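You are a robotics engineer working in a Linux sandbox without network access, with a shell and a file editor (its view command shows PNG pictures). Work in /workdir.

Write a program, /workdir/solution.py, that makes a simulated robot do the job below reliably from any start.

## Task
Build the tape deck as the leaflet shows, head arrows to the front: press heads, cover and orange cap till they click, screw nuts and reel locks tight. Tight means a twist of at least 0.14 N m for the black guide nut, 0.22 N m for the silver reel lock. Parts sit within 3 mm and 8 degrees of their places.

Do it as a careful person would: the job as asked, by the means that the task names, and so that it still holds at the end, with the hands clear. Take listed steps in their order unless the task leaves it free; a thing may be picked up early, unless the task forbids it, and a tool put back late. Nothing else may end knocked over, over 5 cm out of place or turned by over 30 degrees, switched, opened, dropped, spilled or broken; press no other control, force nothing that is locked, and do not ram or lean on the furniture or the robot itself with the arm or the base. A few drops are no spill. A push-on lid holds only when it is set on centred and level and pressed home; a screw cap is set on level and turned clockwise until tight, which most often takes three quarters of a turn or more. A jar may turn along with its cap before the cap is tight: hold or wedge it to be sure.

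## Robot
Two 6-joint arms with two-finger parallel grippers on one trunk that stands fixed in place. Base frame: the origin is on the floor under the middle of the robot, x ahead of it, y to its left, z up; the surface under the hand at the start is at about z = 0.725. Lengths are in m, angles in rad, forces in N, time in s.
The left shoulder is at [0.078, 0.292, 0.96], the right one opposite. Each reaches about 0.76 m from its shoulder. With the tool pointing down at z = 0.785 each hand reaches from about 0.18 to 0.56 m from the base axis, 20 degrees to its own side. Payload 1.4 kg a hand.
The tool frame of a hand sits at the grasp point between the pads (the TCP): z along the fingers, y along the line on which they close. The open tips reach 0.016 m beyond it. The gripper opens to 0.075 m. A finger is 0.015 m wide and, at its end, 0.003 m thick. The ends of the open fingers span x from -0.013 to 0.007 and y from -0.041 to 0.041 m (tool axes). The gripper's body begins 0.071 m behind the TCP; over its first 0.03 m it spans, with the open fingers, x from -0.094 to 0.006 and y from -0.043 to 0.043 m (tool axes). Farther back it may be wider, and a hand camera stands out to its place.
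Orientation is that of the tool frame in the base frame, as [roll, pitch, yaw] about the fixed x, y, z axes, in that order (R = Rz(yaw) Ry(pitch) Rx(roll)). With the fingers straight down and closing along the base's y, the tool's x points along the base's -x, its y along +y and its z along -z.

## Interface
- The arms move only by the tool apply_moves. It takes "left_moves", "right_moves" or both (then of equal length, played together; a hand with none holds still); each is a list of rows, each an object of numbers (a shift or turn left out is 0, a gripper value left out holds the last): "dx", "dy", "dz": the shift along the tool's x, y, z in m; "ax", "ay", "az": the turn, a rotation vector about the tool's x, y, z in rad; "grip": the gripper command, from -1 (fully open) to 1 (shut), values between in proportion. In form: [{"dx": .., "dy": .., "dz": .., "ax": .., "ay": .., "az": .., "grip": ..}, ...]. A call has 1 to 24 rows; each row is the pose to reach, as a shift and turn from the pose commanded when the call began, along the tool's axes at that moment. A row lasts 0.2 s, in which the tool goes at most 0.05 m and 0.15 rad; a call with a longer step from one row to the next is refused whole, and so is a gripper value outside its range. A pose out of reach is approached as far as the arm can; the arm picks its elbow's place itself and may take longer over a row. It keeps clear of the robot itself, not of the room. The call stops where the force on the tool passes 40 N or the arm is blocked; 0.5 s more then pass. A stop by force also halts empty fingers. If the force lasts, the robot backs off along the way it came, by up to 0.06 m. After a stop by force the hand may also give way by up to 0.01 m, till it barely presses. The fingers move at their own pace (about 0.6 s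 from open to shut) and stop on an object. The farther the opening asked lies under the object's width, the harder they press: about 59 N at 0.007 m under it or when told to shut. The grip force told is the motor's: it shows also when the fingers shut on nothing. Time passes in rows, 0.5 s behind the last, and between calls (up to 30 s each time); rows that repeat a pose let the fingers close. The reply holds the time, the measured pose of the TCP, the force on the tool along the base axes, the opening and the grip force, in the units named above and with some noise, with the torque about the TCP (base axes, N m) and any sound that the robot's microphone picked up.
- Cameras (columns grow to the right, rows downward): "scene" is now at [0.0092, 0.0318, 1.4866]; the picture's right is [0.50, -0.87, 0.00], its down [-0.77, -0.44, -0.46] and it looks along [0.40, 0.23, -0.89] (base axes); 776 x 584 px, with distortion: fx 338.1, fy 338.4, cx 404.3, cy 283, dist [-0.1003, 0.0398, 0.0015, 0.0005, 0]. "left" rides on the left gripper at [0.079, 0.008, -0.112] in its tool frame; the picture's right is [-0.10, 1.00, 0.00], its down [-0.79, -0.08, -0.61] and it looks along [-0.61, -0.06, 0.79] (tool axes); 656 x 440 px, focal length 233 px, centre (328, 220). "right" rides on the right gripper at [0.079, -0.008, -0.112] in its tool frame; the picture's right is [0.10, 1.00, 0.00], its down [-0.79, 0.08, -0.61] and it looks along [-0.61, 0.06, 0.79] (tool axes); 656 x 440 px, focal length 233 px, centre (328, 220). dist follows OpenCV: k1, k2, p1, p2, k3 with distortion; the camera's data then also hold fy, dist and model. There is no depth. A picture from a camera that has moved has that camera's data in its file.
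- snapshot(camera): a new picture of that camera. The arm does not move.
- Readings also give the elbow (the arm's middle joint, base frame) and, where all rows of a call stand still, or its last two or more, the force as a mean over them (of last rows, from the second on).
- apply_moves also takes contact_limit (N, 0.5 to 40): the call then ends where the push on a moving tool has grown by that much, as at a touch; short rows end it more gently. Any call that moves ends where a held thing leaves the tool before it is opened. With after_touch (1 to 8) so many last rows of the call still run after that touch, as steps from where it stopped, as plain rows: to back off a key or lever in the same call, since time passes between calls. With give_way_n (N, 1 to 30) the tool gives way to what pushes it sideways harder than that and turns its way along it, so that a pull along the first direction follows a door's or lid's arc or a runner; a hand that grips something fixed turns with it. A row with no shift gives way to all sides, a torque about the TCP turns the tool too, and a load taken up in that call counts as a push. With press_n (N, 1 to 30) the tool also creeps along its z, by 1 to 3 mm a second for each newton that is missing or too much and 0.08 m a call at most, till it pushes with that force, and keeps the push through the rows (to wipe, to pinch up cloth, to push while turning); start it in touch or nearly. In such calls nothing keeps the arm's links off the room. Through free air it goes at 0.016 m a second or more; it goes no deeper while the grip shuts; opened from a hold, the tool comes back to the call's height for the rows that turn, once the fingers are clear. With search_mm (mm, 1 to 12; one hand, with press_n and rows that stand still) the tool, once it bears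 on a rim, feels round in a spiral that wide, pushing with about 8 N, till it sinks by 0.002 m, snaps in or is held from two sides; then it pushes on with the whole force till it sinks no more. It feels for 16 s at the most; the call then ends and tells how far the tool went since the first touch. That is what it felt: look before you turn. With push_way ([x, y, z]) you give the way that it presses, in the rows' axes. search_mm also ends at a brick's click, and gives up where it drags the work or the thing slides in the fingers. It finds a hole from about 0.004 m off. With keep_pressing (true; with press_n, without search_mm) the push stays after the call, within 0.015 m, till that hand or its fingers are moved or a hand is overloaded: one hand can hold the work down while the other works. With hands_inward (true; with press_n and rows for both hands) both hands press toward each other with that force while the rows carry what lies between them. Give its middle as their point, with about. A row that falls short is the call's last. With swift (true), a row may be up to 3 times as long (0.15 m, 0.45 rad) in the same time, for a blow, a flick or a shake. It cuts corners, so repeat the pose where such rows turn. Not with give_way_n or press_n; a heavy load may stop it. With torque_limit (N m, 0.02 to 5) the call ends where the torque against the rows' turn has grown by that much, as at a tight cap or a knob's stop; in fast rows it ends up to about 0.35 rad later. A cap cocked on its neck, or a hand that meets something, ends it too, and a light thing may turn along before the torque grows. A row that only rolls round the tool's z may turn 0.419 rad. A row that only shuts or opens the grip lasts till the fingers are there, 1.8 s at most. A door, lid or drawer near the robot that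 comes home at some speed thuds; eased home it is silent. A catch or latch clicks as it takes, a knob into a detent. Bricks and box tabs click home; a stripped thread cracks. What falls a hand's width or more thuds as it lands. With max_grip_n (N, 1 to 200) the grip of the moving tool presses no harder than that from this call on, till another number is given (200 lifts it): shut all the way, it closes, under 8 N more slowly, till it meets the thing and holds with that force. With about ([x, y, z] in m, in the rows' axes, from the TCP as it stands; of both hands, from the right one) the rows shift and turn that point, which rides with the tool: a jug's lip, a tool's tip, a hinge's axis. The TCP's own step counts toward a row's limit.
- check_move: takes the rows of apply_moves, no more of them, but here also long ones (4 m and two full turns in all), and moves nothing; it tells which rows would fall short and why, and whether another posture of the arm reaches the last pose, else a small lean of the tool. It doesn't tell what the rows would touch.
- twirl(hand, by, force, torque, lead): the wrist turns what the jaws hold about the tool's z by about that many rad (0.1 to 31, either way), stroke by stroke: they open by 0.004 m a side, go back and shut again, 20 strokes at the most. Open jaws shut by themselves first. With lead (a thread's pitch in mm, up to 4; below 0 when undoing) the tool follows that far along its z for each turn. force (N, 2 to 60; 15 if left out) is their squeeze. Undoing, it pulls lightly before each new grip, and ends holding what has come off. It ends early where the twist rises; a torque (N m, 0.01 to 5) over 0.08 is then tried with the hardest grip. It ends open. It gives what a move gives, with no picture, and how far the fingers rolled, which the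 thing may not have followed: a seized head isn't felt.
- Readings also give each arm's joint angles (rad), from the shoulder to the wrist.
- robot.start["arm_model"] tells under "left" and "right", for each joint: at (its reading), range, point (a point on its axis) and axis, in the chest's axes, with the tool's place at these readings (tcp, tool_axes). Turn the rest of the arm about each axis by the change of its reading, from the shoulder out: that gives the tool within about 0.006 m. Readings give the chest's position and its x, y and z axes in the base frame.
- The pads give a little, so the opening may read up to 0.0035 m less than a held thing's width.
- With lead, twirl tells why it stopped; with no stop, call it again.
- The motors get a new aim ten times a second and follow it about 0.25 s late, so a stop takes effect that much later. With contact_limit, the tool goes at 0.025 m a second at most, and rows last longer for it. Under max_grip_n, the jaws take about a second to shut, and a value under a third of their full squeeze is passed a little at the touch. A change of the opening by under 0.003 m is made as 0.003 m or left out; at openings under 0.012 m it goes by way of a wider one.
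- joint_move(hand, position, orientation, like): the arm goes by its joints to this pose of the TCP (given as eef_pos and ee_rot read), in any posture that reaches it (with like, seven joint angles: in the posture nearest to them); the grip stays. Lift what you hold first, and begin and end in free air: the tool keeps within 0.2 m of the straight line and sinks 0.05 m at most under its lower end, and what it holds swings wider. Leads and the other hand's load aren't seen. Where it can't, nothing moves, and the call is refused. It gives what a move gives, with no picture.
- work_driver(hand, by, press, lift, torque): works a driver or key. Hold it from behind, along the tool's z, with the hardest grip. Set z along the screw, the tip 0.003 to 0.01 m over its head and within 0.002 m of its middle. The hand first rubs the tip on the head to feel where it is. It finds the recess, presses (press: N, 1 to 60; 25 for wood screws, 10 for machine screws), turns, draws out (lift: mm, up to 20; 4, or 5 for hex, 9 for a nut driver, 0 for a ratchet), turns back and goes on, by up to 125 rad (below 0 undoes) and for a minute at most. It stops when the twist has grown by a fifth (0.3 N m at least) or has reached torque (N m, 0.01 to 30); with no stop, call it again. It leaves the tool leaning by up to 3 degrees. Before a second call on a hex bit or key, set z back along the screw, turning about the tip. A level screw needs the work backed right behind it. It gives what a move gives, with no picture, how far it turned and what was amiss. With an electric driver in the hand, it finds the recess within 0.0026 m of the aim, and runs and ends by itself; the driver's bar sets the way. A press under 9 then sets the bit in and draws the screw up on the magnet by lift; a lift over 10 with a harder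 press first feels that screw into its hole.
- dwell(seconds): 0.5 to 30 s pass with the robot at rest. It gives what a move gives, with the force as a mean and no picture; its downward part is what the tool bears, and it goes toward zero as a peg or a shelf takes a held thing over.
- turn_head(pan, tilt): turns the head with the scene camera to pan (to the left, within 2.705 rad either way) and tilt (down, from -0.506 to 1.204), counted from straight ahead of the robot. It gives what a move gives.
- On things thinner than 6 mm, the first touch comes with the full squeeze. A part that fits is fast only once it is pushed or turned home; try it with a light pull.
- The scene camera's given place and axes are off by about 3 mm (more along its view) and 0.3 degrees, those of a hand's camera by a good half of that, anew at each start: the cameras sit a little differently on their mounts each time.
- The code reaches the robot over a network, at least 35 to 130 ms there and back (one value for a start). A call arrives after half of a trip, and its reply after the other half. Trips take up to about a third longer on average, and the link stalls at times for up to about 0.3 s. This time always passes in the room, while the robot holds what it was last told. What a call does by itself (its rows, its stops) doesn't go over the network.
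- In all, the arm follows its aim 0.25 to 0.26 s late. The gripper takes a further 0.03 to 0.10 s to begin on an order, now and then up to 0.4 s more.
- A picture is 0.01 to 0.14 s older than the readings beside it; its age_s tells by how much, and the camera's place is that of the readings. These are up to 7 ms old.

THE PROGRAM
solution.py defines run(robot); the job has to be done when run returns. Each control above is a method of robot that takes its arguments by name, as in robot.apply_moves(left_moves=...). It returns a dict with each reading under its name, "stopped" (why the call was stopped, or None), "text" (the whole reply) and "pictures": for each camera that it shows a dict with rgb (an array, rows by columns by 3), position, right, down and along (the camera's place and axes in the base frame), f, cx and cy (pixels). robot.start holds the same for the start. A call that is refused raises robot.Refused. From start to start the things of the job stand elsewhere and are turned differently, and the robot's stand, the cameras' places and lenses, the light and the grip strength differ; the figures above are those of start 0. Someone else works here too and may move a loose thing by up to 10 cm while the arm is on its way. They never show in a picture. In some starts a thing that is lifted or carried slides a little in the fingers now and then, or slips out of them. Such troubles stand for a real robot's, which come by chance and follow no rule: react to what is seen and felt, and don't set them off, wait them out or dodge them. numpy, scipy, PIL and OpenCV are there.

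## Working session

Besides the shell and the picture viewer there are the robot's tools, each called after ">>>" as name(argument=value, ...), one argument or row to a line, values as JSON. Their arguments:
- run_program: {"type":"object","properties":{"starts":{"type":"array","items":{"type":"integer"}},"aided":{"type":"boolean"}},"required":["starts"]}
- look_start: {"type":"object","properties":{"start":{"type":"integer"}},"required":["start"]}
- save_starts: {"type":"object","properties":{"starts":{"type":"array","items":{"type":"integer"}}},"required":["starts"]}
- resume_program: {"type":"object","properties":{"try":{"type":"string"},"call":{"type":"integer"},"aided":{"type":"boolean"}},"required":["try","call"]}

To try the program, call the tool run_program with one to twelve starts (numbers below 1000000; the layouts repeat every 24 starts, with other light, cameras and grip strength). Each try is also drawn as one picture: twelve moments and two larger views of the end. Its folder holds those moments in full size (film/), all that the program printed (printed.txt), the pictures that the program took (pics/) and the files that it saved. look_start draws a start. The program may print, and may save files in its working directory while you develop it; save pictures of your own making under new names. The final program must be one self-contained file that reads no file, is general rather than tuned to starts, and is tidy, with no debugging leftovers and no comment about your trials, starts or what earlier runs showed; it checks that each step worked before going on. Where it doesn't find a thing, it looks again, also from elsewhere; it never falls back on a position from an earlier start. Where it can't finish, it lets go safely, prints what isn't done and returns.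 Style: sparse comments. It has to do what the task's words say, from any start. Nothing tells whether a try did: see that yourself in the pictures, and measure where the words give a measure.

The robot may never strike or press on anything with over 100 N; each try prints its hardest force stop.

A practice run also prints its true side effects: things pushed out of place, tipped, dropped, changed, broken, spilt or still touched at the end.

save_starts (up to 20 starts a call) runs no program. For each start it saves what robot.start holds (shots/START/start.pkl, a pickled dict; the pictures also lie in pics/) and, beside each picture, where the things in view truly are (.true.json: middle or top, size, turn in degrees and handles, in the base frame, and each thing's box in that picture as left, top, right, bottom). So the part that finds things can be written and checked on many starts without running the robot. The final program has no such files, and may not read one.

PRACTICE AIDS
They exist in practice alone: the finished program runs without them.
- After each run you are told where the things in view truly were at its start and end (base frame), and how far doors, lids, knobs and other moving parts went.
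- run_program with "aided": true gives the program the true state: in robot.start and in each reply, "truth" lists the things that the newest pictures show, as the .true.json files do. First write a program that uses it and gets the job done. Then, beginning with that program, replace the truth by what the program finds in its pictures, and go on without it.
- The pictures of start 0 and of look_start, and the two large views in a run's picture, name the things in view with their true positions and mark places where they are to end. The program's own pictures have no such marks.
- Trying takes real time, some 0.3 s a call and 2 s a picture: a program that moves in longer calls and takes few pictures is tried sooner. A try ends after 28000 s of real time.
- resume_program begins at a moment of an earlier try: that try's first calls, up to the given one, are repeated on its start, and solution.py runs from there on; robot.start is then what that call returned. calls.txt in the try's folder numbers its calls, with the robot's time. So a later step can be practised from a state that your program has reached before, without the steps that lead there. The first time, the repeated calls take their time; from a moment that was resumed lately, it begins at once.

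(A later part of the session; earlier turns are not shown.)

```bash
cd /workdir && ls src dev && cat build.sh && cat src/10_base.py src/20_models.py
```

```text
dev:
crops.py
dyn.py
e3.py
e4.py
e5.py
e6.py
ed.py
exp1.py
exp2.py
fake.py
fallen.py
full.py
l.sh
lg.py
o.sh
off.py
old.py
old_job.py
plans.py
probe.py
raw.py
rec.py
resurvey.py
rs.sh
scanall.py
show.py
sm.py
smoke.py
trace.py

src:
10_base.py
20_models.py
30_vision.py
35_search.py
40_arm.py
45_plan.py
50_look.py
60_job.py
#!/bin/bash
cd /workdir; cat src/[0-9]*.py > core.py
if [ -n "$1" ]; then cat core.py dev/rec.py dev/trace.py dev/$1.py > solution.py; else cp core.py solution.py; fi
python -c "import ast;ast.parse(open('solution.py').read())"
"""Builds the tape deck. Lengths are in mm, angles in rad, poses are 4x4 matrices in the base frame."""
import copy
from functools import cached_property

import cv2
import numpy as np
from scipy.ndimage import gaussian_filter1d
from scipy.spatial import ConvexHull
from scipy.spatial.transform import Rotation

DEG = np.pi / 180
UP = np.array([0., 0., 1.])
TABLE_Z, BOARD_Z, DECK_Z = 725., 737., 787.


class Setback(Exception):
    """Something went wrong that another attempt may get past."""


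# ---------------------------------------------------------------- geometry

def frame(at=(0, 0, 0), turn=(0, 0, 0)):
    T = np.eye(4)
    T[:3, :3] = cv2.Rodrigues(np.array(turn, float))[0]
    T[:3, 3] = at
    return T


def spin(angle, at=(0, 0, 0)):
    return frame(at, (0, 0, angle))


def rolled(degrees):
    return frame(turn=(degrees * DEG, 0, 0))


def inv(T):
    return np.linalg.inv(T)


def put(T, points):
    return np.asarray(points, float) @ T[:3, :3].T + T[:3, 3]


def twist(A, B):
    """Shift and turn from pose A to pose B, in the axes they are given in."""
    return np.r_[B[:3, 3] - A[:3, 3], Rotation.from_matrix(B[:3, :3] @ A[:3, :3].T).as_rotvec()]


def nudge(T, step):
    moved = frame(T[:3, 3] + step[:3], step[3:])
    moved[:3, :3] = moved[:3, :3] @ T[:3, :3]
    return moved


def lift(T, height):
    return frame((0, 0, height)) @ T


def swing(T, centre, turn):
    return frame(centre, turn) @ frame(-np.asarray(centre)) @ T


def norm(v):
    return np.linalg.norm(v, axis=-1)


def wrap(angle):
    return (angle + np.pi) % (2 * np.pi) - np.pi


def yaw_of(T):
    return np.arctan2(T[1, 0], T[0, 0])


def tilt_of(T):
    return np.arccos(np.clip(T[2, 2], -1, 1))


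def circle(n):
    a = (np.arange(n) + .5) * 2 * np.pi / n
    return np.c_[np.cos(a), np.sin(a), np.zeros(n)]


def corners(xs, ys, zs):
    return np.array([(x, y, z) for x in xs for y in ys for z in zs], float)


class Solids:
    """Convex pieces, as bounding planes and as points on their edges."""
    FACES = 20

    def __init__(self, planes=None, points=None):
        self.planes = np.zeros((0, self.FACES, 4)) if planes is None else planes
        self.points = np.zeros((0, 3)) if points is None else points

    @classmethod
    def hull(cls, points):
        points = np.asarray(points, float)
        planes = np.unique(ConvexHull(points).equations.round(4), axis=0)
        on = np.abs(points @ planes[:, :3].T + planes[:, 3]) < .05
        outline = [points]
        for i, j in zip(*np.nonzero(np.triu(on.astype(int) @ on.T >= 2, 1))):
            outline.append(np.linspace(points[i], points[j], int(norm(points[i] - points[j]) / 14) + 2)[1:-1])
        return cls(np.resize(planes, (1, cls.FACES, 4)), np.vstack(outline))

    def __add__(self, other):
        return Solids(np.concatenate([self.planes, other.planes]), np.vstack([self.points, other.points]))

    def at(self, T):
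        return Solids(self.planes @ inv(T), put(T, self.points))

    def distance(self, points):
        if not len(self.planes) or not len(points):
            return np.inf
        return (self.planes[..., :3] @ points.T + self.planes[..., 3:]).max(1).min()

    def clearance(self, other):
        return min(self.distance(other.points), other.distance(self.points))

    def top(self, points):
        """The height of the highest piece over or under each point."""
        heights = np.zeros(len(points))
        for planes in self.planes:
            rise = planes[:, 2] + 1e-9
            cut = -(points[:, :2] @ planes[:, :2].T + planes[:, 3]) / rise
            high, low = cut[:, rise > 0].min(1), cut[:, rise < 0].max(1)
            heights = np.where(high > low, np.maximum(heights, high), heights)
        return heights

    def hides(self, eye, points, margin):
        start = (self.planes[..., :3] @ eye + self.planes[..., 3] - margin)[..., None]
        slope = self.planes[..., :3] @ (points - eye).T + 1e-9
        cut = -start / slope
        enter = np.where(slope < 0, cut, 0).max(1)
        return (enter < np.minimum(np.where(slope > 0, cut, 1).min(1), 1)).any(0)



# ---------------------------------------------------------------- shapes

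# How the colour changes across an edge, from its outer to its inner side.
ANY = np.zeros(3)
BRIGHT = np.array([.3, .5, .2])
DARK = -BRIGHT
WARM = np.array([1., 0., -1.])
RED = np.array([1., -1., 0.])

# Hues as log(red / green) and log(green / blue), in light under which the deck's top has the colour SLATE.
HUES = {"grey": (.05, .06), "slate": (-.04, -.03), "board": (-.28, .22), "wood": (.19, .35), "green": (-.6, .52),
        "red": (1.05, .14), "brass": (.25, .68), "orange": (.6, .62), "brown": (.4, .3), "pink": (.55, .1),
        "teal": (-.7, -.05)}
MIRRORS = {"grey": 1, "steel": 1, "brass": 1, "ground": -1}  # metal shows its own hue only where it mirrors the sky
SLATE = np.array([87., 91., 94.])


class Shape:
    """Solids, with the edges (point, tangent, outward, tint, spread) and painted faces that a camera finds."""

    def __init__(self):
        self.solids = Solids()
        self.edges = np.zeros((0, 13))
        self.faces = {}
        self.drums = []
        self.words = []

    @staticmethod
    def rows(points, tangent, out, tint, spread):
        n = len(points)
        return np.column_stack([points] + [np.broadcast_to(v, (n, 3)) for v in (tangent, out, tint)]
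                               + [np.full(n, spread)])

    @classmethod
    def stretch(cls, a, b, out, tint, spread, n):
        a, b = np.array(a, float), np.array(b, float)
        return cls.rows(a + (np.arange(n)[:, None] + .5) / n * (b - a), (b - a) / norm(b - a), out, tint, spread)

    def line(self, a, b, out, tint, n, spread=1.):
        self.edges = np.vstack([self.edges, self.stretch(a, b, out, tint, spread, n)])

    def outline(self, points, z, tint, step, spread=1.):
        """A closed polygon, counter-clockwise."""
        points = np.c_[points, np.full(len(points), z)]
        for a, b in zip(points, np.roll(points, -1, 0)):
            along = (b - a) / norm(b - a)
            self.line(a + along, b - along, np.cross(along, UP), tint, max(1, round(norm(b - a) / step)), spread)

    def ring(self, r, z, tint, at=(0, 0), n=32, spread=1.):
        out = circle(n)
        self.edges = np.vstack([self.edges, self.rows(r * out + (*at, z), np.cross(UP, out), out, tint, spread)])

    def face(self, paint, points, normal=UP):
        rows = np.c_[points, np.broadcast_to(normal, np.shape(points))]
        self.faces[paint] = np.vstack([self.faces.get(paint, np.zeros((0, 6))), rows])

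    def drum(self, r, low, high, sides=None, at=(0, 0)):
        self.solids += Solids.hull(np.vstack([r * circle(16) + (*at, z) for z in (low, high)]))
        if sides is not None:
            self.drums.append((np.array([*at, 0.]), r, low, high, sides))

    def block(self, xs, ys, zs):
        self.solids += Solids.hull(corners(xs, ys, zs))

    def seen_from(self, eye):
        edges = [self.edges]
        for centre, r, low, high, tint in self.drums:
            d = (eye - centre)[:2]
            if norm(d) > max(1.2 * r, .25 * abs(eye[2] - high)):
                for side in (1, -1):
                    a = np.arctan2(d[1], d[0]) + side * np.arccos(r / norm(d))
                    out = np.array([np.cos(a), np.sin(a), 0])
                    foot = centre + r * out
                    edges.append(self.stretch(foot + (low + 1.5) * UP, foot + (high - 1.5) * UP, out, tint, 1.3,
                                              max(2, round((high - low) / 3.5))))
        return np.vstack(edges)


def rectangle(x0, x1, y0, y1):
    return [(x0, y0), (x1, y0), (x1, y1), (x0, y1)]


# Places on the deck: x to the right and y to the back as seen from its front, z up from its top.
PEGS = [(-60, -70), (-30, -70), (0, -70)]
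COVER_PINS = [(-79, -70), (19, -70)]
CAPSTAN, PINCH_PIN = (56, -58), (64, -86)
POSTS = [(-130, -72), (130, -72)]
SPINDLES = [(-83, 45), (83, 45)]
PAINT = .7


def deck_shape():
    s = Shape()
    s.block((-173, 173), (-124, 118.4), (BOARD_Z - DECK_Z, PAINT))
    s.face("slate", np.vstack([corners(range(-156, 157, 12), (0, 111), [PAINT]),
                               corners((-158, 158), range(-104, 112, 12), [PAINT])]))
    s.face("orange", corners(range(-160, 161, 10), [-113], [PAINT]))
    s.line((-160, -115.2, PAINT), (160, -115.2, PAINT), (0, -1, 0), WARM, 40)
    s.line((-160, -111, PAINT), (160, -111, PAINT), (0, 1, 0), WARM, 40)
    s.line((-160, 118.4, PAINT), (160, 118.4, PAINT), (0, 1, 0), ANY, 30, 1.5)
    for side in (1, -1):
        s.line((165 * side, -107, PAINT), (165 * side, 113, PAINT), (-side, 0, 0), WARM, 30, 1.5)
    for at in SPINDLES:
        s.drum(29.8, 0, 11.7, at=at)
        s.face("black", 24 * circle(12) + (*at, 11.7))
        s.ring(29.8, PAINT, DARK, at, 36)
        s.ring(29.8, 11.7, DARK, at, 36)
        s.drum(3.8, 12, 44, ANY, at)
    for at in POSTS:
        s.drum(2.9, 0, 35, ANY, at)
    s.block((-85.6, 25.8), (-88.8, -51.2), (0, 6))
    s.outline(rectangle(-85.6, 25.8, -88.8, -51.2), 6, BRIGHT, 5, 1.5)
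    for x, y in PEGS:
        s.block((x - 4.9, x + 4.9), (y - 5.9, y + 5.9), (6, 12.2))
        s.outline(rectangle(x - 4.9, x + 4.9, y - 5.9, y + 5.9), 12.2, ANY, 3.5)
    for at in COVER_PINS:
        s.drum(2.45, 6, 15, ANY, at)
    s.drum(9.7, 0, 6, at=CAPSTAN)
    s.ring(9.7, 5.9, WARM, CAPSTAN, 20)
    s.drum(2.9, 6, 30, ANY, CAPSTAN)
    s.block((57, 102), (-92, -78), (0, 7))
    s.drum(2.9, 7, 32, ANY, PINCH_PIN)
    # lettering: its centre of brightness and half size
    s.words = [(-96.25, -28.7, 18, 7), (99.6, -28.9, 21, 7), (-60, -97.9, 15, 6.5), (-30.75, -97.8, 11, 6.5),
               (-.7, -97.8, 13, 6.5), (1.4, 103.8, 21, 9)]
    return s


def board_shape():
    s = Shape()
    s.block((-150, 150), (-350, 350), (-40, 0))
    s.outline(rectangle(-148.5, 148.5, -348.5, 348.5), 0, -RED, 8)
    return s


DECK, BOARD = deck_shape(), board_shape()
TABLE = Solids.hull(corners((100, 1200), (-1200, 1200), (TABLE_Z - 100, TABLE_Z)))
BODY = Solids.hull(corners((0, 170), (-470, 470), (600, 870))) + Solids.hull(corners((0, 125), (-470, 470), (870, 1100)))
STAND = Solids.hull([(x + 172 + z / 5, y, z) for x in (0, 100) for y in (-260, 260) for z in (-12, 300)])

FINGER = [(-7.5, 0, 16), (7, 0, 16), (-7.5, 3, 16), (7, 3, 16), (7, 0, -57), (7, 20, -57), (7, 20, -48),
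          (-55, 0, -32), (-78, 0, -45), (-78, 0, -57), (-78, 20, -57), (-78, 20, -48)]
FINGERS = [Solids.hull(np.array(FINGER) * (1, side, 1)) for side in (1, -1)]
PALM = (Solids.hull(corners((-94, 6), (-46, 46), (-100, -57)))
        + Solids.hull(corners((-74, -14), (-30, 30), (-240, -100))))
CAMERA_BOX = Solids.hull(corners((0, 98), (-22, 22), (-135, -105)))


def gripper(opening):
    return FINGERS[0].at(frame((0, opening / 2, 0))) + FINGERS[1].at(frame((0, -opening / 2, 0))) + PALM


def fingertips(T, opening):
    return put(T, corners((-7.5, 7), (-opening / 2 - 2, opening / 2 + 2), [16]))


def head_shape(paint):
    s = Shape()
    plan = [(8.9, 10.7), (-8.9, 10.7), (-8.9, -8), (-5, -10.1), (0, -10.7), (5, -10.1), (8.9, -8)]
    s.solids += Solids.hull([(x, y, z) for x, y in plan for z in (0, 20.8)])
    for z, way in ((0, -1), (20.8, 1)):
        s.outline(plan, z, ANY, 3, 1.5)
        s.face(paint, np.vstack([corners((-7, 7), (-6, 0, 5), [z]), corners((-6, 0, 6), [8.5], [z])]), way * UP)
        s.face(paint, corners([8.9 * way], (-5, 1, 8), (3, 10, 18)), (way, 0, 0))
        s.face(paint, corners((-6, 6), [10.3 * way], (3, 10, 18)), (0, way, 0))
    for x, y in plan[:3] + plan[-1:]:
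        s.line((x, y, 2), (x, y, 19), (np.sign(x), np.sign(y), 0), ANY, 5, 1.5)
    s.outline([(4.3, 2.7), (-4.3, 2.7), (0, -7.3)], 21, BRIGHT, 1.6, .7)
    s.face("steel", [(-1.3, .7, 21), (1.3, .7, 21), (0, -.5, 21), (0, -2.5, 21)])
    s.outline(rectangle(-5.5, 5.5, -6.5, 6.5), 0, DARK, 2.5)
    return s


def cover_shape():
    s = Shape()
    s.block((-56, 56), (-19, 19), (26, 28))
    s.outline(rectangle(-56, 56, -19, 19), 28, ANY, 5, 1.8)
    s.outline(rectangle(-50, 50, -3, 3), 28, WARM, 4)
    s.face("grey", corners(range(-52, 53, 13), (-14, 14), [28]))
    s.face("grey", corners(range(-39, 40, 13), (-10, 10), [26]), -UP)
    s.face("orange", corners(range(-48, 49, 8), [0], [28]))
    for side in (-1, 1):
        s.line((50 * side, -2, 28), (50 * side, 2, 28), (side, 0, 0), WARM, 4)
        s.block((-56, 56), (16.5 * side, 19 * side), (16.3, 26))
        s.line((-55, 19 * side, 16.3), (55, 19 * side, 16.3), (0, side, 0), ANY, 16, 1.8)
        s.face("grey", corners(range(-52, 53, 13), [19 * side], [22]), (0, side, 0))
        s.drum(5, 0, 26, ANY, (49 * side, 0))
        s.ring(5, 0, ANY, (49 * side, 0), 10, 1.5)
        s.face("grey", 5 * circle(8) + (49 * side, 0, 9), circle(8))
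        for x in (-56, 56):
            s.line((x, 19 * side, 17), (x, 19 * side, 27), (np.sign(x), 0, 0), ANY, 4, 1.5)
    return s


def round_shape(r, height, paint, tint=ANY, bore=None):
    s = Shape()
    s.drum(r, 0, height, tint)
    s.face(paint, np.vstack([r * circle(12) + (0, 0, z * height) for z in (.25, .75)]), np.vstack([circle(12)] * 2))
    for z, way in ((0, -1), (height, 1)):
        s.ring(r, z, tint, spread=1 if z else 1.5)
        s.face(paint, (r * .75 if bore is None else max(r * .75, (r + bore) / 2)) * circle(12) + (0, 0, z), way * UP)
        if bore:
            s.ring(bore, z, DARK, n=16, spread=1.3)
    if not bore:
        s.face("plain", 3.8 * circle(8) + (0, 0, height))
        s.ring(3.5, 0, ANY, n=16)
    return s


def pinch_shape():
    s = round_shape(14, 14, "black", bore=3.4)
    for z, way in ((0, -1), (14, 1)):
        s.ring(7, z, WARM, n=24)
        s.face("brass", 5.3 * circle(8) + (0, 0, z), way * UP)
    return s


def roller_shape():
    s = Shape()
    s.drum(10.8, 3.3, 12.7, ANY)
    for r, z in ((13, 1.6), (10.8, 8), (13, 14.4)):
        s.face("steel", r * circle(24) + (0, 0, z), circle(24))
    for inner, outer, way in ((3.3, 0, -1), (12.7, 16, 1)):
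        s.drum(13, *sorted((inner, outer)))
        s.ring(13, outer, ANY)
        s.ring(13, inner, ANY, spread=1.5)
        s.ring(3.7, outer, ANY, n=16, spread=.8)
        for paint in ("steel", "ground"):
            s.face(paint, 9.5 * circle(12) + (0, 0, outer), way * UP)
    return s


def reel_shape(paint):
    s = Shape()
    s.drum(63.5, 0, 10)
    s.ring(63.5, 10, ANY, n=80, spread=1.5)
    s.face(paint, 58.5 * circle(24) + (0, 0, 10))
    s.drum(18, 10, 22, DARK)
    s.face("black", 13 * circle(12) + (0, 0, 22))
    s.ring(18, 10, DARK)
    s.ring(18, 22, DARK)
    s.ring(4.3, 22, DARK, n=16)
    return s


class Kind:
    """A sort of part. Its frame lies in the middle of its foot, with the deck's axes once it is in place."""

    def __init__(self, name, shape, size, tips, turns=None, reversible=False, rolls=None, widths=None):
        self.name, self.shape, self.size = name, shape, np.array(size, float)
        self.widths = np.array(widths or size)  # what it measures along each axis where the fingers take it
        self.middle = self.size[2] / 2 * UP
        self.tips = tips  # how far above the foot the fingertips stay
        self.turns = turns  # the turns about its axis that leave it the same; all if None
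        self.reversible = reversible
        self.radius = norm(shape.solids.points[:, :2]).max()
        self.bulk = Solids.hull(corners(*np.outer(size, (-.5, .5))) + self.middle) if turns else shape.solids
        yaws = np.arange(0, 360, 15) * DEG
        self.standing = [np.eye(4)] if turns is None else [spin(yaw) for yaw in yaws[:24 // len(turns)]]
        self.large = self.radius > 30
        tips = [(0, 90, 0), (0, -90, 0), (90, 0, 0), (-90, 0, 0), (0, 180, 0)][:5 if turns else 1]
        if self.large:
            tips, yaws = [(roll, 0, 0) for roll in rolls], np.arange(0, 360, 7.5 if turns else 30) * DEG
        self.fallen = [spin(yaw) @ frame(turn=np.array(tip) * DEG) for tip in tips for yaw in yaws]
        if not (self.large or turns or reversible):
            self.fallen.append(frame(turn=(0, np.pi, 0)))
        self.leaning = [spin(yaw) @ frame(turn=(0, 45 * DEG, 0)) for yaw in yaws if not (self.large or turns)]


ERASE, RECORD, PLAYBACK = (Kind(f"{paint} {name} head", head_shape(paint), (18, 21.5, 21), 9, [0])
                           for paint, name in (("black", "erase"), ("red", "record"), ("green", "playback")))
COVER = Kind("head cover", cover_shape(), (112, 38, 28), 16, [0, np.pi], rolls=(25, 50, 90, 115, 135, 155, 180),
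             widths=(10, 38, 11.7))
SLEEVE = Kind("capstan sleeve", round_shape(6.1, 22, "grey", bore=3.4), (12, 12, 22), 8, reversible=True)
PINCH = Kind("rubber pinch roller", pinch_shape(), (28, 28, 14), 3, reversible=True)
CAP = Kind("orange roller cap", round_shape(9.6, 10, "orange", WARM), (19, 19, 10), 3.5)
SPACER = Kind("brass spacer", round_shape(7, 10, "brass", bore=3.4), (14, 14, 10), 3.5, reversible=True)
ROLLER = Kind("guide roller", roller_shape(), (26, 26, 16), 1, reversible=True)
NUT = Kind("black guide nut", round_shape(12.4, 13, "black", DARK), (25, 25, 13), 4)
SILVER_REEL = Kind("full silver reel", reel_shape("steel"), (36, 36, 22), 11.5, rolls=(10, 22))
GOLD_REEL = Kind("empty gold reel", reel_shape("brass"), (36, 36, 22), 11.5, rolls=(10, 22))
LOCK = Kind("silver reel lock", round_shape(15.4, 14, "steel"), (31, 31, 14), 4)


class Step:
    """A part's place on the deck, the length of the pin that stands above it, and how the part is fixed."""

    def __init__(self, kind, at, seat, pin, fixing=None, torque=0):
        self.kind, self.seat, self.pin, self.fixing, self.torque = kind, frame((*at, seat)), pin, fixing, torque


LEAFLET = ([Step(kind, at, 6, 6, "click") for kind, at in zip((ERASE, RECORD, PLAYBACK), PEGS)]
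           + [Step(COVER, np.mean(COVER_PINS, 0), 6, 9, "click"),
              Step(SLEEVE, CAPSTAN, 6, 24), Step(PINCH, PINCH_PIN, 10, 22), Step(CAP, PINCH_PIN, 24, 8, "click")]
           + [Step(SPACER, at, 0, 35) for at in POSTS] + [Step(ROLLER, at, 10, 25) for at in POSTS]
           + [Step(NUT, at, 26, 9, "screw", .14) for at in POSTS]
           + [Step(kind, at, 12, 32) for kind, at in zip((SILVER_REEL, GOLD_REEL), SPINDLES)]
           + [Step(LOCK, at, 34, 10, "screw", .22) for at in SPINDLES])
KINDS = sorted({step.kind for step in LEAFLET}, key=lambda kind: (-kind.radius, kind.name))
```

```bash
cd /workdir && cat src/30_vision.py src/35_search.py
```

```text
# ---------------------------------------------------------------- vision

def lens_pose(picture):
    axes = np.column_stack([picture[k] for k in ("right", "down", "along")])
    return frame(np.array(picture["position"]) * 1e3, Rotation.from_matrix(axes).as_rotvec())


class View:
    """A picture without distortion, and the camera's pose."""

    def __init__(self, picture, pose=None, gain=1.):
        self.f = picture["f"]
        self.centre = np.array([picture["cx"], picture["cy"]]) - .5
        self.rgb = np.float32(picture["rgb"])
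        if np.any(picture.get("dist", 0)):
            lens = np.array([[self.f, 0, self.centre[0]], [0, self.f, self.centre[1]], [0, 0, 1]])
            real = lens.copy()
            real[1, 1] = picture.get("fy", self.f)
            self.rgb = cv2.undistort(self.rgb, real, np.array(picture["dist"]), None, lens)
        self.pose = lens_pose(picture) if pose is None else pose
        self.gain = gain

    def moved(self, pose):
        view = copy.copy(self)
        view.pose = pose
        return view

    @cached_property
    def light(self):
        return np.log(cv2.GaussianBlur(np.float32(self.rgb * self.gain), (0, 0), .6) + 12)

    @cached_property
    def paints(self):
        """For each paint, how well each pixel agrees with it."""
        u, v = -np.diff(self.light, axis=2).transpose(2, 0, 1)
        odds = np.array([-((u - a) ** 2 + (v - b) ** 2) / (2 * .06 ** 2) for a, b in HUES.values()])
        odds = np.exp(odds - odds.max(0))
        paints = dict(zip(HUES, odds / odds.sum(0)))
        level = self.light.mean(2)
        glare, white = np.clip((self.rgb[..., 1:] - (225, 205)) / 15, 0, 1).transpose(2, 0, 1).astype(np.float32)
        neutral = paints["grey"] + paints["slate"]
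        steel = np.maximum(paints["grey"] + np.clip(level - 4, .7, 1) * paints["slate"], glare * white)
        paints.update(black=neutral * np.clip((5.05 - level) / .65, 0, 1), grey=steel * (1 - .3 * glare),
                      steel=steel * np.clip((level - 3.5) / .9, 0, 1), brass=np.maximum(paints["brass"], .7 * glare),
                      slate=paints["slate"] + .3 * paints["grey"], red=paints["red"] + paints["pink"],
                      ground=np.maximum(sum(paints[name] for name in ("board", "green", "wood", "brown")), glare),
                      plain=np.exp(-(self.slopes ** 2).sum((2, 3)) / .07 ** 2))
        return paints

    @cached_property
    def slopes(self):
        light = cv2.GaussianBlur(self.light, (0, 0), .9)
        return np.stack(np.gradient(light, axis=(1, 0)), 2)

    def project(self, T, points):
        """Pixels and camera coordinates of points given in the frame T."""
        A = inv(self.pose) @ T
        local = np.asarray(points, float) @ A[..., :3, :3].swapaxes(-1, -2) + (A[:, None, :3, 3] if A.ndim > 2 else A[:3, 3])
        return local[..., :2] / np.maximum(local[..., 2:], 5) * self.f + self.centre, local

    def sample(self, pixels, image=None, how=cv2.INTER_CUBIC):
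        pixels = np.float32(pixels)
        return cv2.remap(self.rgb if image is None else image, pixels[..., 0], pixels[..., 1], how,
                         borderMode=cv2.BORDER_REPLICATE)

    def shows(self, T, points, blockers):
        pixels, local = self.project(T, points)
        inside = (local[:, 2] > 20) & (pixels > 4).all(1) & (pixels < np.array(self.rgb.shape[1::-1]) - 5).all(1)
        inside[inside] = ~blockers.hides(self.pose[:3, 3], put(T, points[inside]), 1.5)
        return inside

    def visible_edges(self, shape, T, blockers):
        eye = put(inv(T), self.pose[:3, 3])
        edges = shape.seen_from(eye)
        edges = edges[self.shows(T, edges[:, :3], blockers)]
        return edges[~shape.solids.hides(eye, edges[:, :3], -.35)]

    def pick(self, image, poses, points):
        column, row = np.rint(self.project(poses, points)[0]).astype(int).T
        return image[row.T.clip(0, image.shape[0] - 1), column.T.clip(0, image.shape[1] - 1)]

    def normals(self, edges, T):
        at, along, out = (self.project(T, edges[:, :3] + .1 * way)[0] for way in (0, edges[:, 3:6], edges[:, 6:9]))
        along = (along - at) / (norm(along - at)[:, None] + 1e-12)
        normal = along[:, ::-1] * (1, -1)
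        return at, along, normal * np.sign(((out - at) * normal).sum(1))[:, None]

    def rate(self, shape, poses, blockers):
        """How well the paints, and how well the edges, of the shape show at each of some nearby poses."""
        T = poses[len(poses) // 2]
        eye = put(inv(T), self.pose[:3, 3])
        eye, paint, count = eye / norm(eye), np.ones(len(poses)), 0
        for name, face in shape.faces.items():
            facing = face[:, 3:] @ eye
            rise = (2 * facing[:, None] * face[:, 3:] - eye) @ T[2, :3]
            face = face[(facing > .2) & (rise * MIRRORS[name] > .2) if name in MIRRORS else facing > .45, :3]
            if len(face):
                face = face[self.shows(T, face, blockers)]
                count += 1
                paint *= self.pick(self.paints[name], poses, face).mean(1) + .02 if len(face) > 2 else .1
        edges = self.visible_edges(shape, T, blockers)
        if len(edges) < 12:
            return paint * 0, paint * 0
        _, along, normal = self.normals(edges, T)
        slopes = self.pick(self.slopes, poses, edges[:, :3])
        across, stray = (np.einsum("pnic,ni->pnc", slopes, way) for way in (normal, along))
        tint = edges[:, 9:12]
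        response = np.where(tint.any(1), -(across * tint).sum(2), norm(across) / 1.7) - norm(stray) / 1.7
        weight = edges[:, 12] ** -2
        return paint ** (1 / max(count, 1)), np.tanh(np.maximum(response, 0) / .045) @ weight / weight.sum()

    def score(self, shape, poses, blockers):
        paint, edges = self.rate(shape, poses, blockers)
        return paint ** .7 * edges ** 1.3

    def match_edges(self, edges, T, reach):
        """For each edge point: the pixel where the picture has that edge, its normal, and a weight."""
        at, along, normal = self.normals(edges, T)
        steps = np.arange(-reach - 2, reach + 2.1, .5)
        across = at[:, None] + steps[:, None] * normal[:, None]
        profile = sum(self.sample(across + k * along[:, None]) for k in (-.8, 0, .8)) / 3
        slope = 2 * gaussian_filter1d(profile, 1.4, axis=1, order=1)
        tint = edges[:, None, 9:12]
        response = np.where(tint.any(2), -(slope * tint).sum(2), norm(slope) / 1.7)
        best = (response * np.exp(-.5 * (steps / reach) ** 2))[:, 3:-3].argmax(1) + 3
        before, peak, after = (response[np.arange(len(best)), best + k] for k in (-1, 0, 1))
        fine = np.clip(.5 * (before - after) / np.minimum(before - 2 * peak + after, -1e-6), -1, 1)
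        found = (peak > 1.5) & (np.abs(steps[best]) < reach)
        spread = edges[:, 12] * np.hypot(1, 6 / np.maximum(peak, 1))
        return edges[:, :3], at + normal * (steps[best] + fine / 2)[:, None], normal, found / spread ** 2

    def match_words(self, words, T):
        matches = []
        for x, y, a, b in words:
            patch = np.stack(np.meshgrid(np.arange(x - a, x + a + .1, .5), np.arange(y - b, y + b + .1, .5), PAINT), -1)
            patch = patch[:, :, 0]
            light = self.sample(self.project(T, patch)[0]) @ BRIGHT
            ink = np.maximum(light - 1.15 * np.percentile(light, 30, axis=0).mean(), 0)
            if ink.max() > 15:
                pixel = self.project(T, (patch * ink[..., None]).sum((0, 1)) / ink.sum())[0]
                matches.append(([(x, y, PAINT)] * 2, [pixel] * 2, np.eye(2), [6., 6.]))
        return matches

    def fit(self, shape, prior, doubt, blockers, reaches=(6, 4, 3, 2), start=None):
        """Pulls the shape's pose onto the picture's edges; doubt is the prior pose's covariance."""
        T = prior if start is None else start
        firmness = np.linalg.inv(doubt)
        for k, reach in enumerate(reaches):
            if k % 2 == 0:
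                edges = self.visible_edges(shape, T, blockers)
                words = [(x, y, a, b) for x, y, a, b in shape.words if self.shows(
                    T, corners((x - a, x, x + a), (y - b, y + b), [PAINT]), blockers + shape.solids.at(lift(T, -3))).all()]
            if len(edges) < 8:
                return Fit(prior, doubt, 0, 0)
            matches = [self.match_edges(edges, T, reach)] + self.match_words(words, T)
            points, pixels, normals, trust = (np.concatenate(column) for column in zip(*matches))
            for _ in range(3):
                at, local = self.project(T, points)
                depth = np.maximum(local[:, 2], 5)
                pull = np.c_[normals, -(normals * local[:, :2]).sum(1) / depth] * (self.f / depth)[:, None]
                pull = pull @ self.pose[:3, :3].T
                jacobian = np.c_[pull, np.cross(points @ T[:3, :3].T, pull)]
                miss = ((at - pixels) * normals).sum(1)
                weighted = jacobian.T * (trust / (1 + (4 * miss / reach) ** 2))
                information = weighted @ jacobian + firmness
                T = nudge(T, -np.linalg.solve(information, weighted @ miss + firmness @ twist(prior, T)))
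        hits = int(((trust > 0) & (np.abs(miss) < .8)).sum())
        return Fit(T, np.linalg.inv(information), hits, hits / len(miss))


class Fit:
    def __init__(self, pose, doubt, hits, share):
        self.pose, self.doubt, self.hits, self.share = pose, doubt, hits, share


def spread(shift, turn, heading=0.):
    """Covariance of a pose, from its deviations (mm and degrees) along the heading, across it and upwards."""
    axes = np.kron(np.eye(2), spin(heading)[:3, :3])
    return axes @ np.diag(np.r_[np.broadcast_to(shift, 3), np.broadcast_to(turn, 3) * DEG] ** 2) @ axes.T



# ---------------------------------------------------------------- finding things

class Part:
    def __init__(self, kind, pose, score=1.):
        self.kind, self.pose, self.score = kind, pose, score

    @property
    def centre(self):
        return put(self.pose, self.kind.middle)

    @cached_property
    def solids(self):
        return self.kind.shape.solids.at(self.pose)

    @property
    def low(self):
        return self.solids.points[:, 2].min()

    @property
    def upright(self):
        return tilt_of(self.pose) < 10 * DEG

    @property
    def merit(self):
        """A large part outranks the small one that a detail of it resembles."""
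        return self.score + .02 * min(self.kind.radius, 20)

    def width(self, tool):
        """What it measures between the fingers."""
        share, widths = np.abs(tool[:3, 1] @ self.pose[:3, :3]), self.kind.widths
        return widths[share.argmax()] if self.kind.turns else norm(share[:2]) * widths[0] + share[2] * widths[2]

    def overlaps(self, other):
        return (norm(self.centre - other.centre) < self.kind.radius + other.kind.radius
                and any(a.kind.bulk.distance(put(inv(a.pose), b.centre[None])) < b.kind.size.min() / 3
                        for a, b in ((self, other), (other, self))))


def resting(kind, turn, at):
    """The pose in which the part, turned like this, rests with its middle over a point of the ground."""
    T = turn @ frame(-kind.middle)
    return frame(at - put(T, kind.shape.solids.points)[:, 2].min() * UP) @ T


def shifted(T, shifts):
    poses = np.tile(T, (len(shifts), 1, 1))
    poses[:, :3, 3] += shifts
    return poses


def square(reach, step):
    offsets = np.arange(-(reach // step), reach // step + 1) * step
    return corners(offsets, offsets, [0])


def flatness(view, point):
    """0 if the camera looks down on the point, up to 1 if it looks so flatly that heights pass for distances."""
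    ray = view.pose[:3, 3] - point
    return np.clip(1 - ray[2] / norm(ray) / .5, 0, 1)


def recognise(view, kind, at, reach, blockers, turns):
    """The best match for a part that rests near this point in one of these ways."""
    ray = at - view.pose[:3, 3]
    shifts = square(reach, max(1.4, reach / 8, 1.4 * norm(ray) / view.f))
    stretch = (kind.size[0] / kind.size[1]) ** np.array([.5, -.5, 0]) if kind.large else 1
    guesses = []
    for turn in turns:
        offsets = put(spin(yaw_of(turn) if kind.large else 0), shifts * stretch)
        offsets[:, 2] = .8 * flatness(view, at) * offsets @ ray / norm(ray)
        poses = shifted(resting(kind, turn, at), offsets)
        scores = view.score(kind.shape, poses, blockers)
        guesses.append(Part(kind, poses[scores.argmax()], scores.max()))
    guesses.sort(key=lambda part: -part.score)
    parts = [refine(view, part, blockers) for part in guesses[:8] if part.score > max(.12, .6 * guesses[0].score)]
    part = max(parts, key=lambda part: part.score, default=Part(kind, frame(at), 0))
    if parts and at[2] < BOARD_Z + 5:
        part.score *= min(1, isolation(view, part, blockers) + .12) ** (.5 if part.upright else 1 if kind.large else 2)
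    if parts and kind.large and not part.upright:
        part.score *= min(1, view.shows(np.eye(4), part.solids.points, blockers).mean() + .12)
    return part


def isolation(view, part, blockers):
    """The share of bare ground just outside the part's outline; where a known thing shows there, that counts by half."""
    points = part.solids.points
    rim = points[ConvexHull(view.project(np.eye(4), points)[0], qhull_options="QJ").vertices]
    rim = np.vstack([rim, (rim + np.roll(rim, 1, 0)) / 2])
    rim = rim + 3 * (rim - part.centre) / norm(rim - part.centre)[:, None]
    beyond = rim + .2 * part.kind.large * (rim - view.pose[:3, 3])
    return np.where(view.shows(np.eye(4), beyond, blockers), view.pick(view.paints["ground"], np.eye(4), rim), .5).mean()


def transparency(view, part, deck, blockers):
    """How well those edges of the deck show that the part would hide."""
    behind, edges = Shape(), view.visible_edges(DECK, deck, blockers)
    behind.edges = edges[part.solids.hides(view.pose[:3, 3], put(deck, edges[:, :3]), 1.5)]
    return view.rate(behind, shifted(deck, square(1, 1)), Solids())[1].max()


def refine(view, part, blockers, raised=0.):
    """The match near a guess for a part that rests so much higher than the guess."""
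    kind, tilt = part.kind, tilt_of(part.pose)
    leaning = tilt > 4 * DEG if kind.large else 15 * DEG < tilt % (np.pi / 2) < 75 * DEG
    turn = (12, 12, 12) if leaning else (.4, .4, .01 if kind.turns is None and part.upright else 12)
    doubt = spread((5, 5, 4 if leaning else .5 + kind.radius / 40 + 4 * flatness(view, part.centre)), turn)
    reaches = (7, 5, 3, 2, 2, 2) if kind.large else (4, 3, 2, 2)
    pose = view.fit(kind.shape, lift(part.pose, raised), doubt, blockers, reaches, part.pose).pose
    return Part(kind, pose, view.score(kind.shape, pose[None], blockers)[0])


def likely_spots(view, kind, floor, blockers, by_colour):
    """The points of a grid (3 mm apart) over which the part's paints, or else any edges, stand out; best first."""
    paints = [paint for paint, face in kind.shape.faces.items()
              if paint not in ("plain", "ground") and face[:, 2].max() > kind.size[2] - 1]
    image = sum(view.paints[paint] for paint in paints) if by_colour else 1 - view.paints["plain"]
    chance = view.pick(image, np.eye(4), floor + (1.7 if by_colour else 1) * kind.middle)
    size = min(kind.size[0] / 2, 30) / 3
    chance = cv2.GaussianBlur(chance, (0, 0), .6 * size) - cv2.GaussianBlur(chance, (0, 0), 1.6 * size)
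    if not by_colour:
        ring = np.abs(norm(np.indices((61, 61)).T - 30) - (kind.size.max() / 2 + 10) / 3) < 1
        chance *= cv2.filter2D(view.pick(view.paints["ground"], np.eye(4), floor), -1, ring / ring.sum()) ** 2
    peaks = (chance == cv2.dilate(chance, np.ones((int(size) * 2 + 1,) * 2))) & (chance > .08)
    spots = floor[peaks][np.argsort(-chance[peaks])]
    near = norm(spots - view.pose[:3, 3]) < 380 + 2 * kind.radius
    return spots[near & view.shows(np.eye(4), spots + 2 * kind.middle, blockers)]


def plan_view(height, step):
    return np.stack(np.meshgrid(np.arange(190, 800, step), np.arange(-800, 800, step), height), -1)[:, :, 0].astype(float)


def find_deck(view):
    """The deck in the scene camera's picture."""
    grid = plan_view(DECK_Z, 5)
    slate = view.pick(view.paints["slate"] + view.paints["grey"], np.eye(4), grid)
    near_board = cv2.blur(view.pick(view.paints["board"], np.eye(4), grid), (40, 120))
    chance = cv2.blur(slate.clip(0, 1), (46, 46)) * np.sqrt(near_board.clip(0))
    centre, guesses = grid.reshape(-1, 3)[chance.argmax()], []
    for yaw in np.arange(0, 360, 5) * DEG:
        poses = shifted(spin(yaw, centre), square(90, 7.5))
        paint, edges = view.rate(DECK, poses, Solids())
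        guesses.append(((paint * (edges + .3)).max(), poses[(paint * (edges + .3)).argmax()]))
    fits = [view.fit(DECK, T, spread((15, 15, 2), (.4, .4, 5)), Solids(), (6, 4, 3, 2, 2, 2))
            for _, T in sorted(guesses, key=lambda guess: -guess[0])[:10]]
    best = max(fits, key=lambda fit: fit.hits)
    if best.share < .45:
        raise Setback("the deck is not to be seen")
    return best.pose


def lock_on(view, deck, doubt, blockers):
    """The deck in the picture of a camera that may look some degrees aside from where it is thought to."""
    angles = np.arange(-8, 8.1, 1) * DEG
    poses = np.array([swing(deck, view.pose[:3, 3], turn) for turn in corners(angles, angles, angles)])
    paint, edges = view.rate(DECK, poses, blockers)
    fits = [view.fit(DECK, deck, doubt, blockers, (10, 6, 4, 3, 2, 2), poses[k])
            for k in np.argsort(-paint * (edges + .3))[:12:2]]
    return max(fits, key=lambda fit: fit.hits)


def find_board(view, deck):
    grid = plan_view(BOARD_Z, 4)
    green = cv2.blur(view.pick(view.paints["board"] - view.paints["wood"] / 2, np.eye(4), grid), (75, 175))
    if green.max() < .1:
        raise Setback("the board is not to be seen")
    centre = grid.reshape(-1, 3)[green.argmax()]
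    return view.fit(BOARD, frame(centre), spread((15, 15, 1), (.2, .2, 3)), DECK.solids.at(deck), (8, 5, 3, 2)).pose
```

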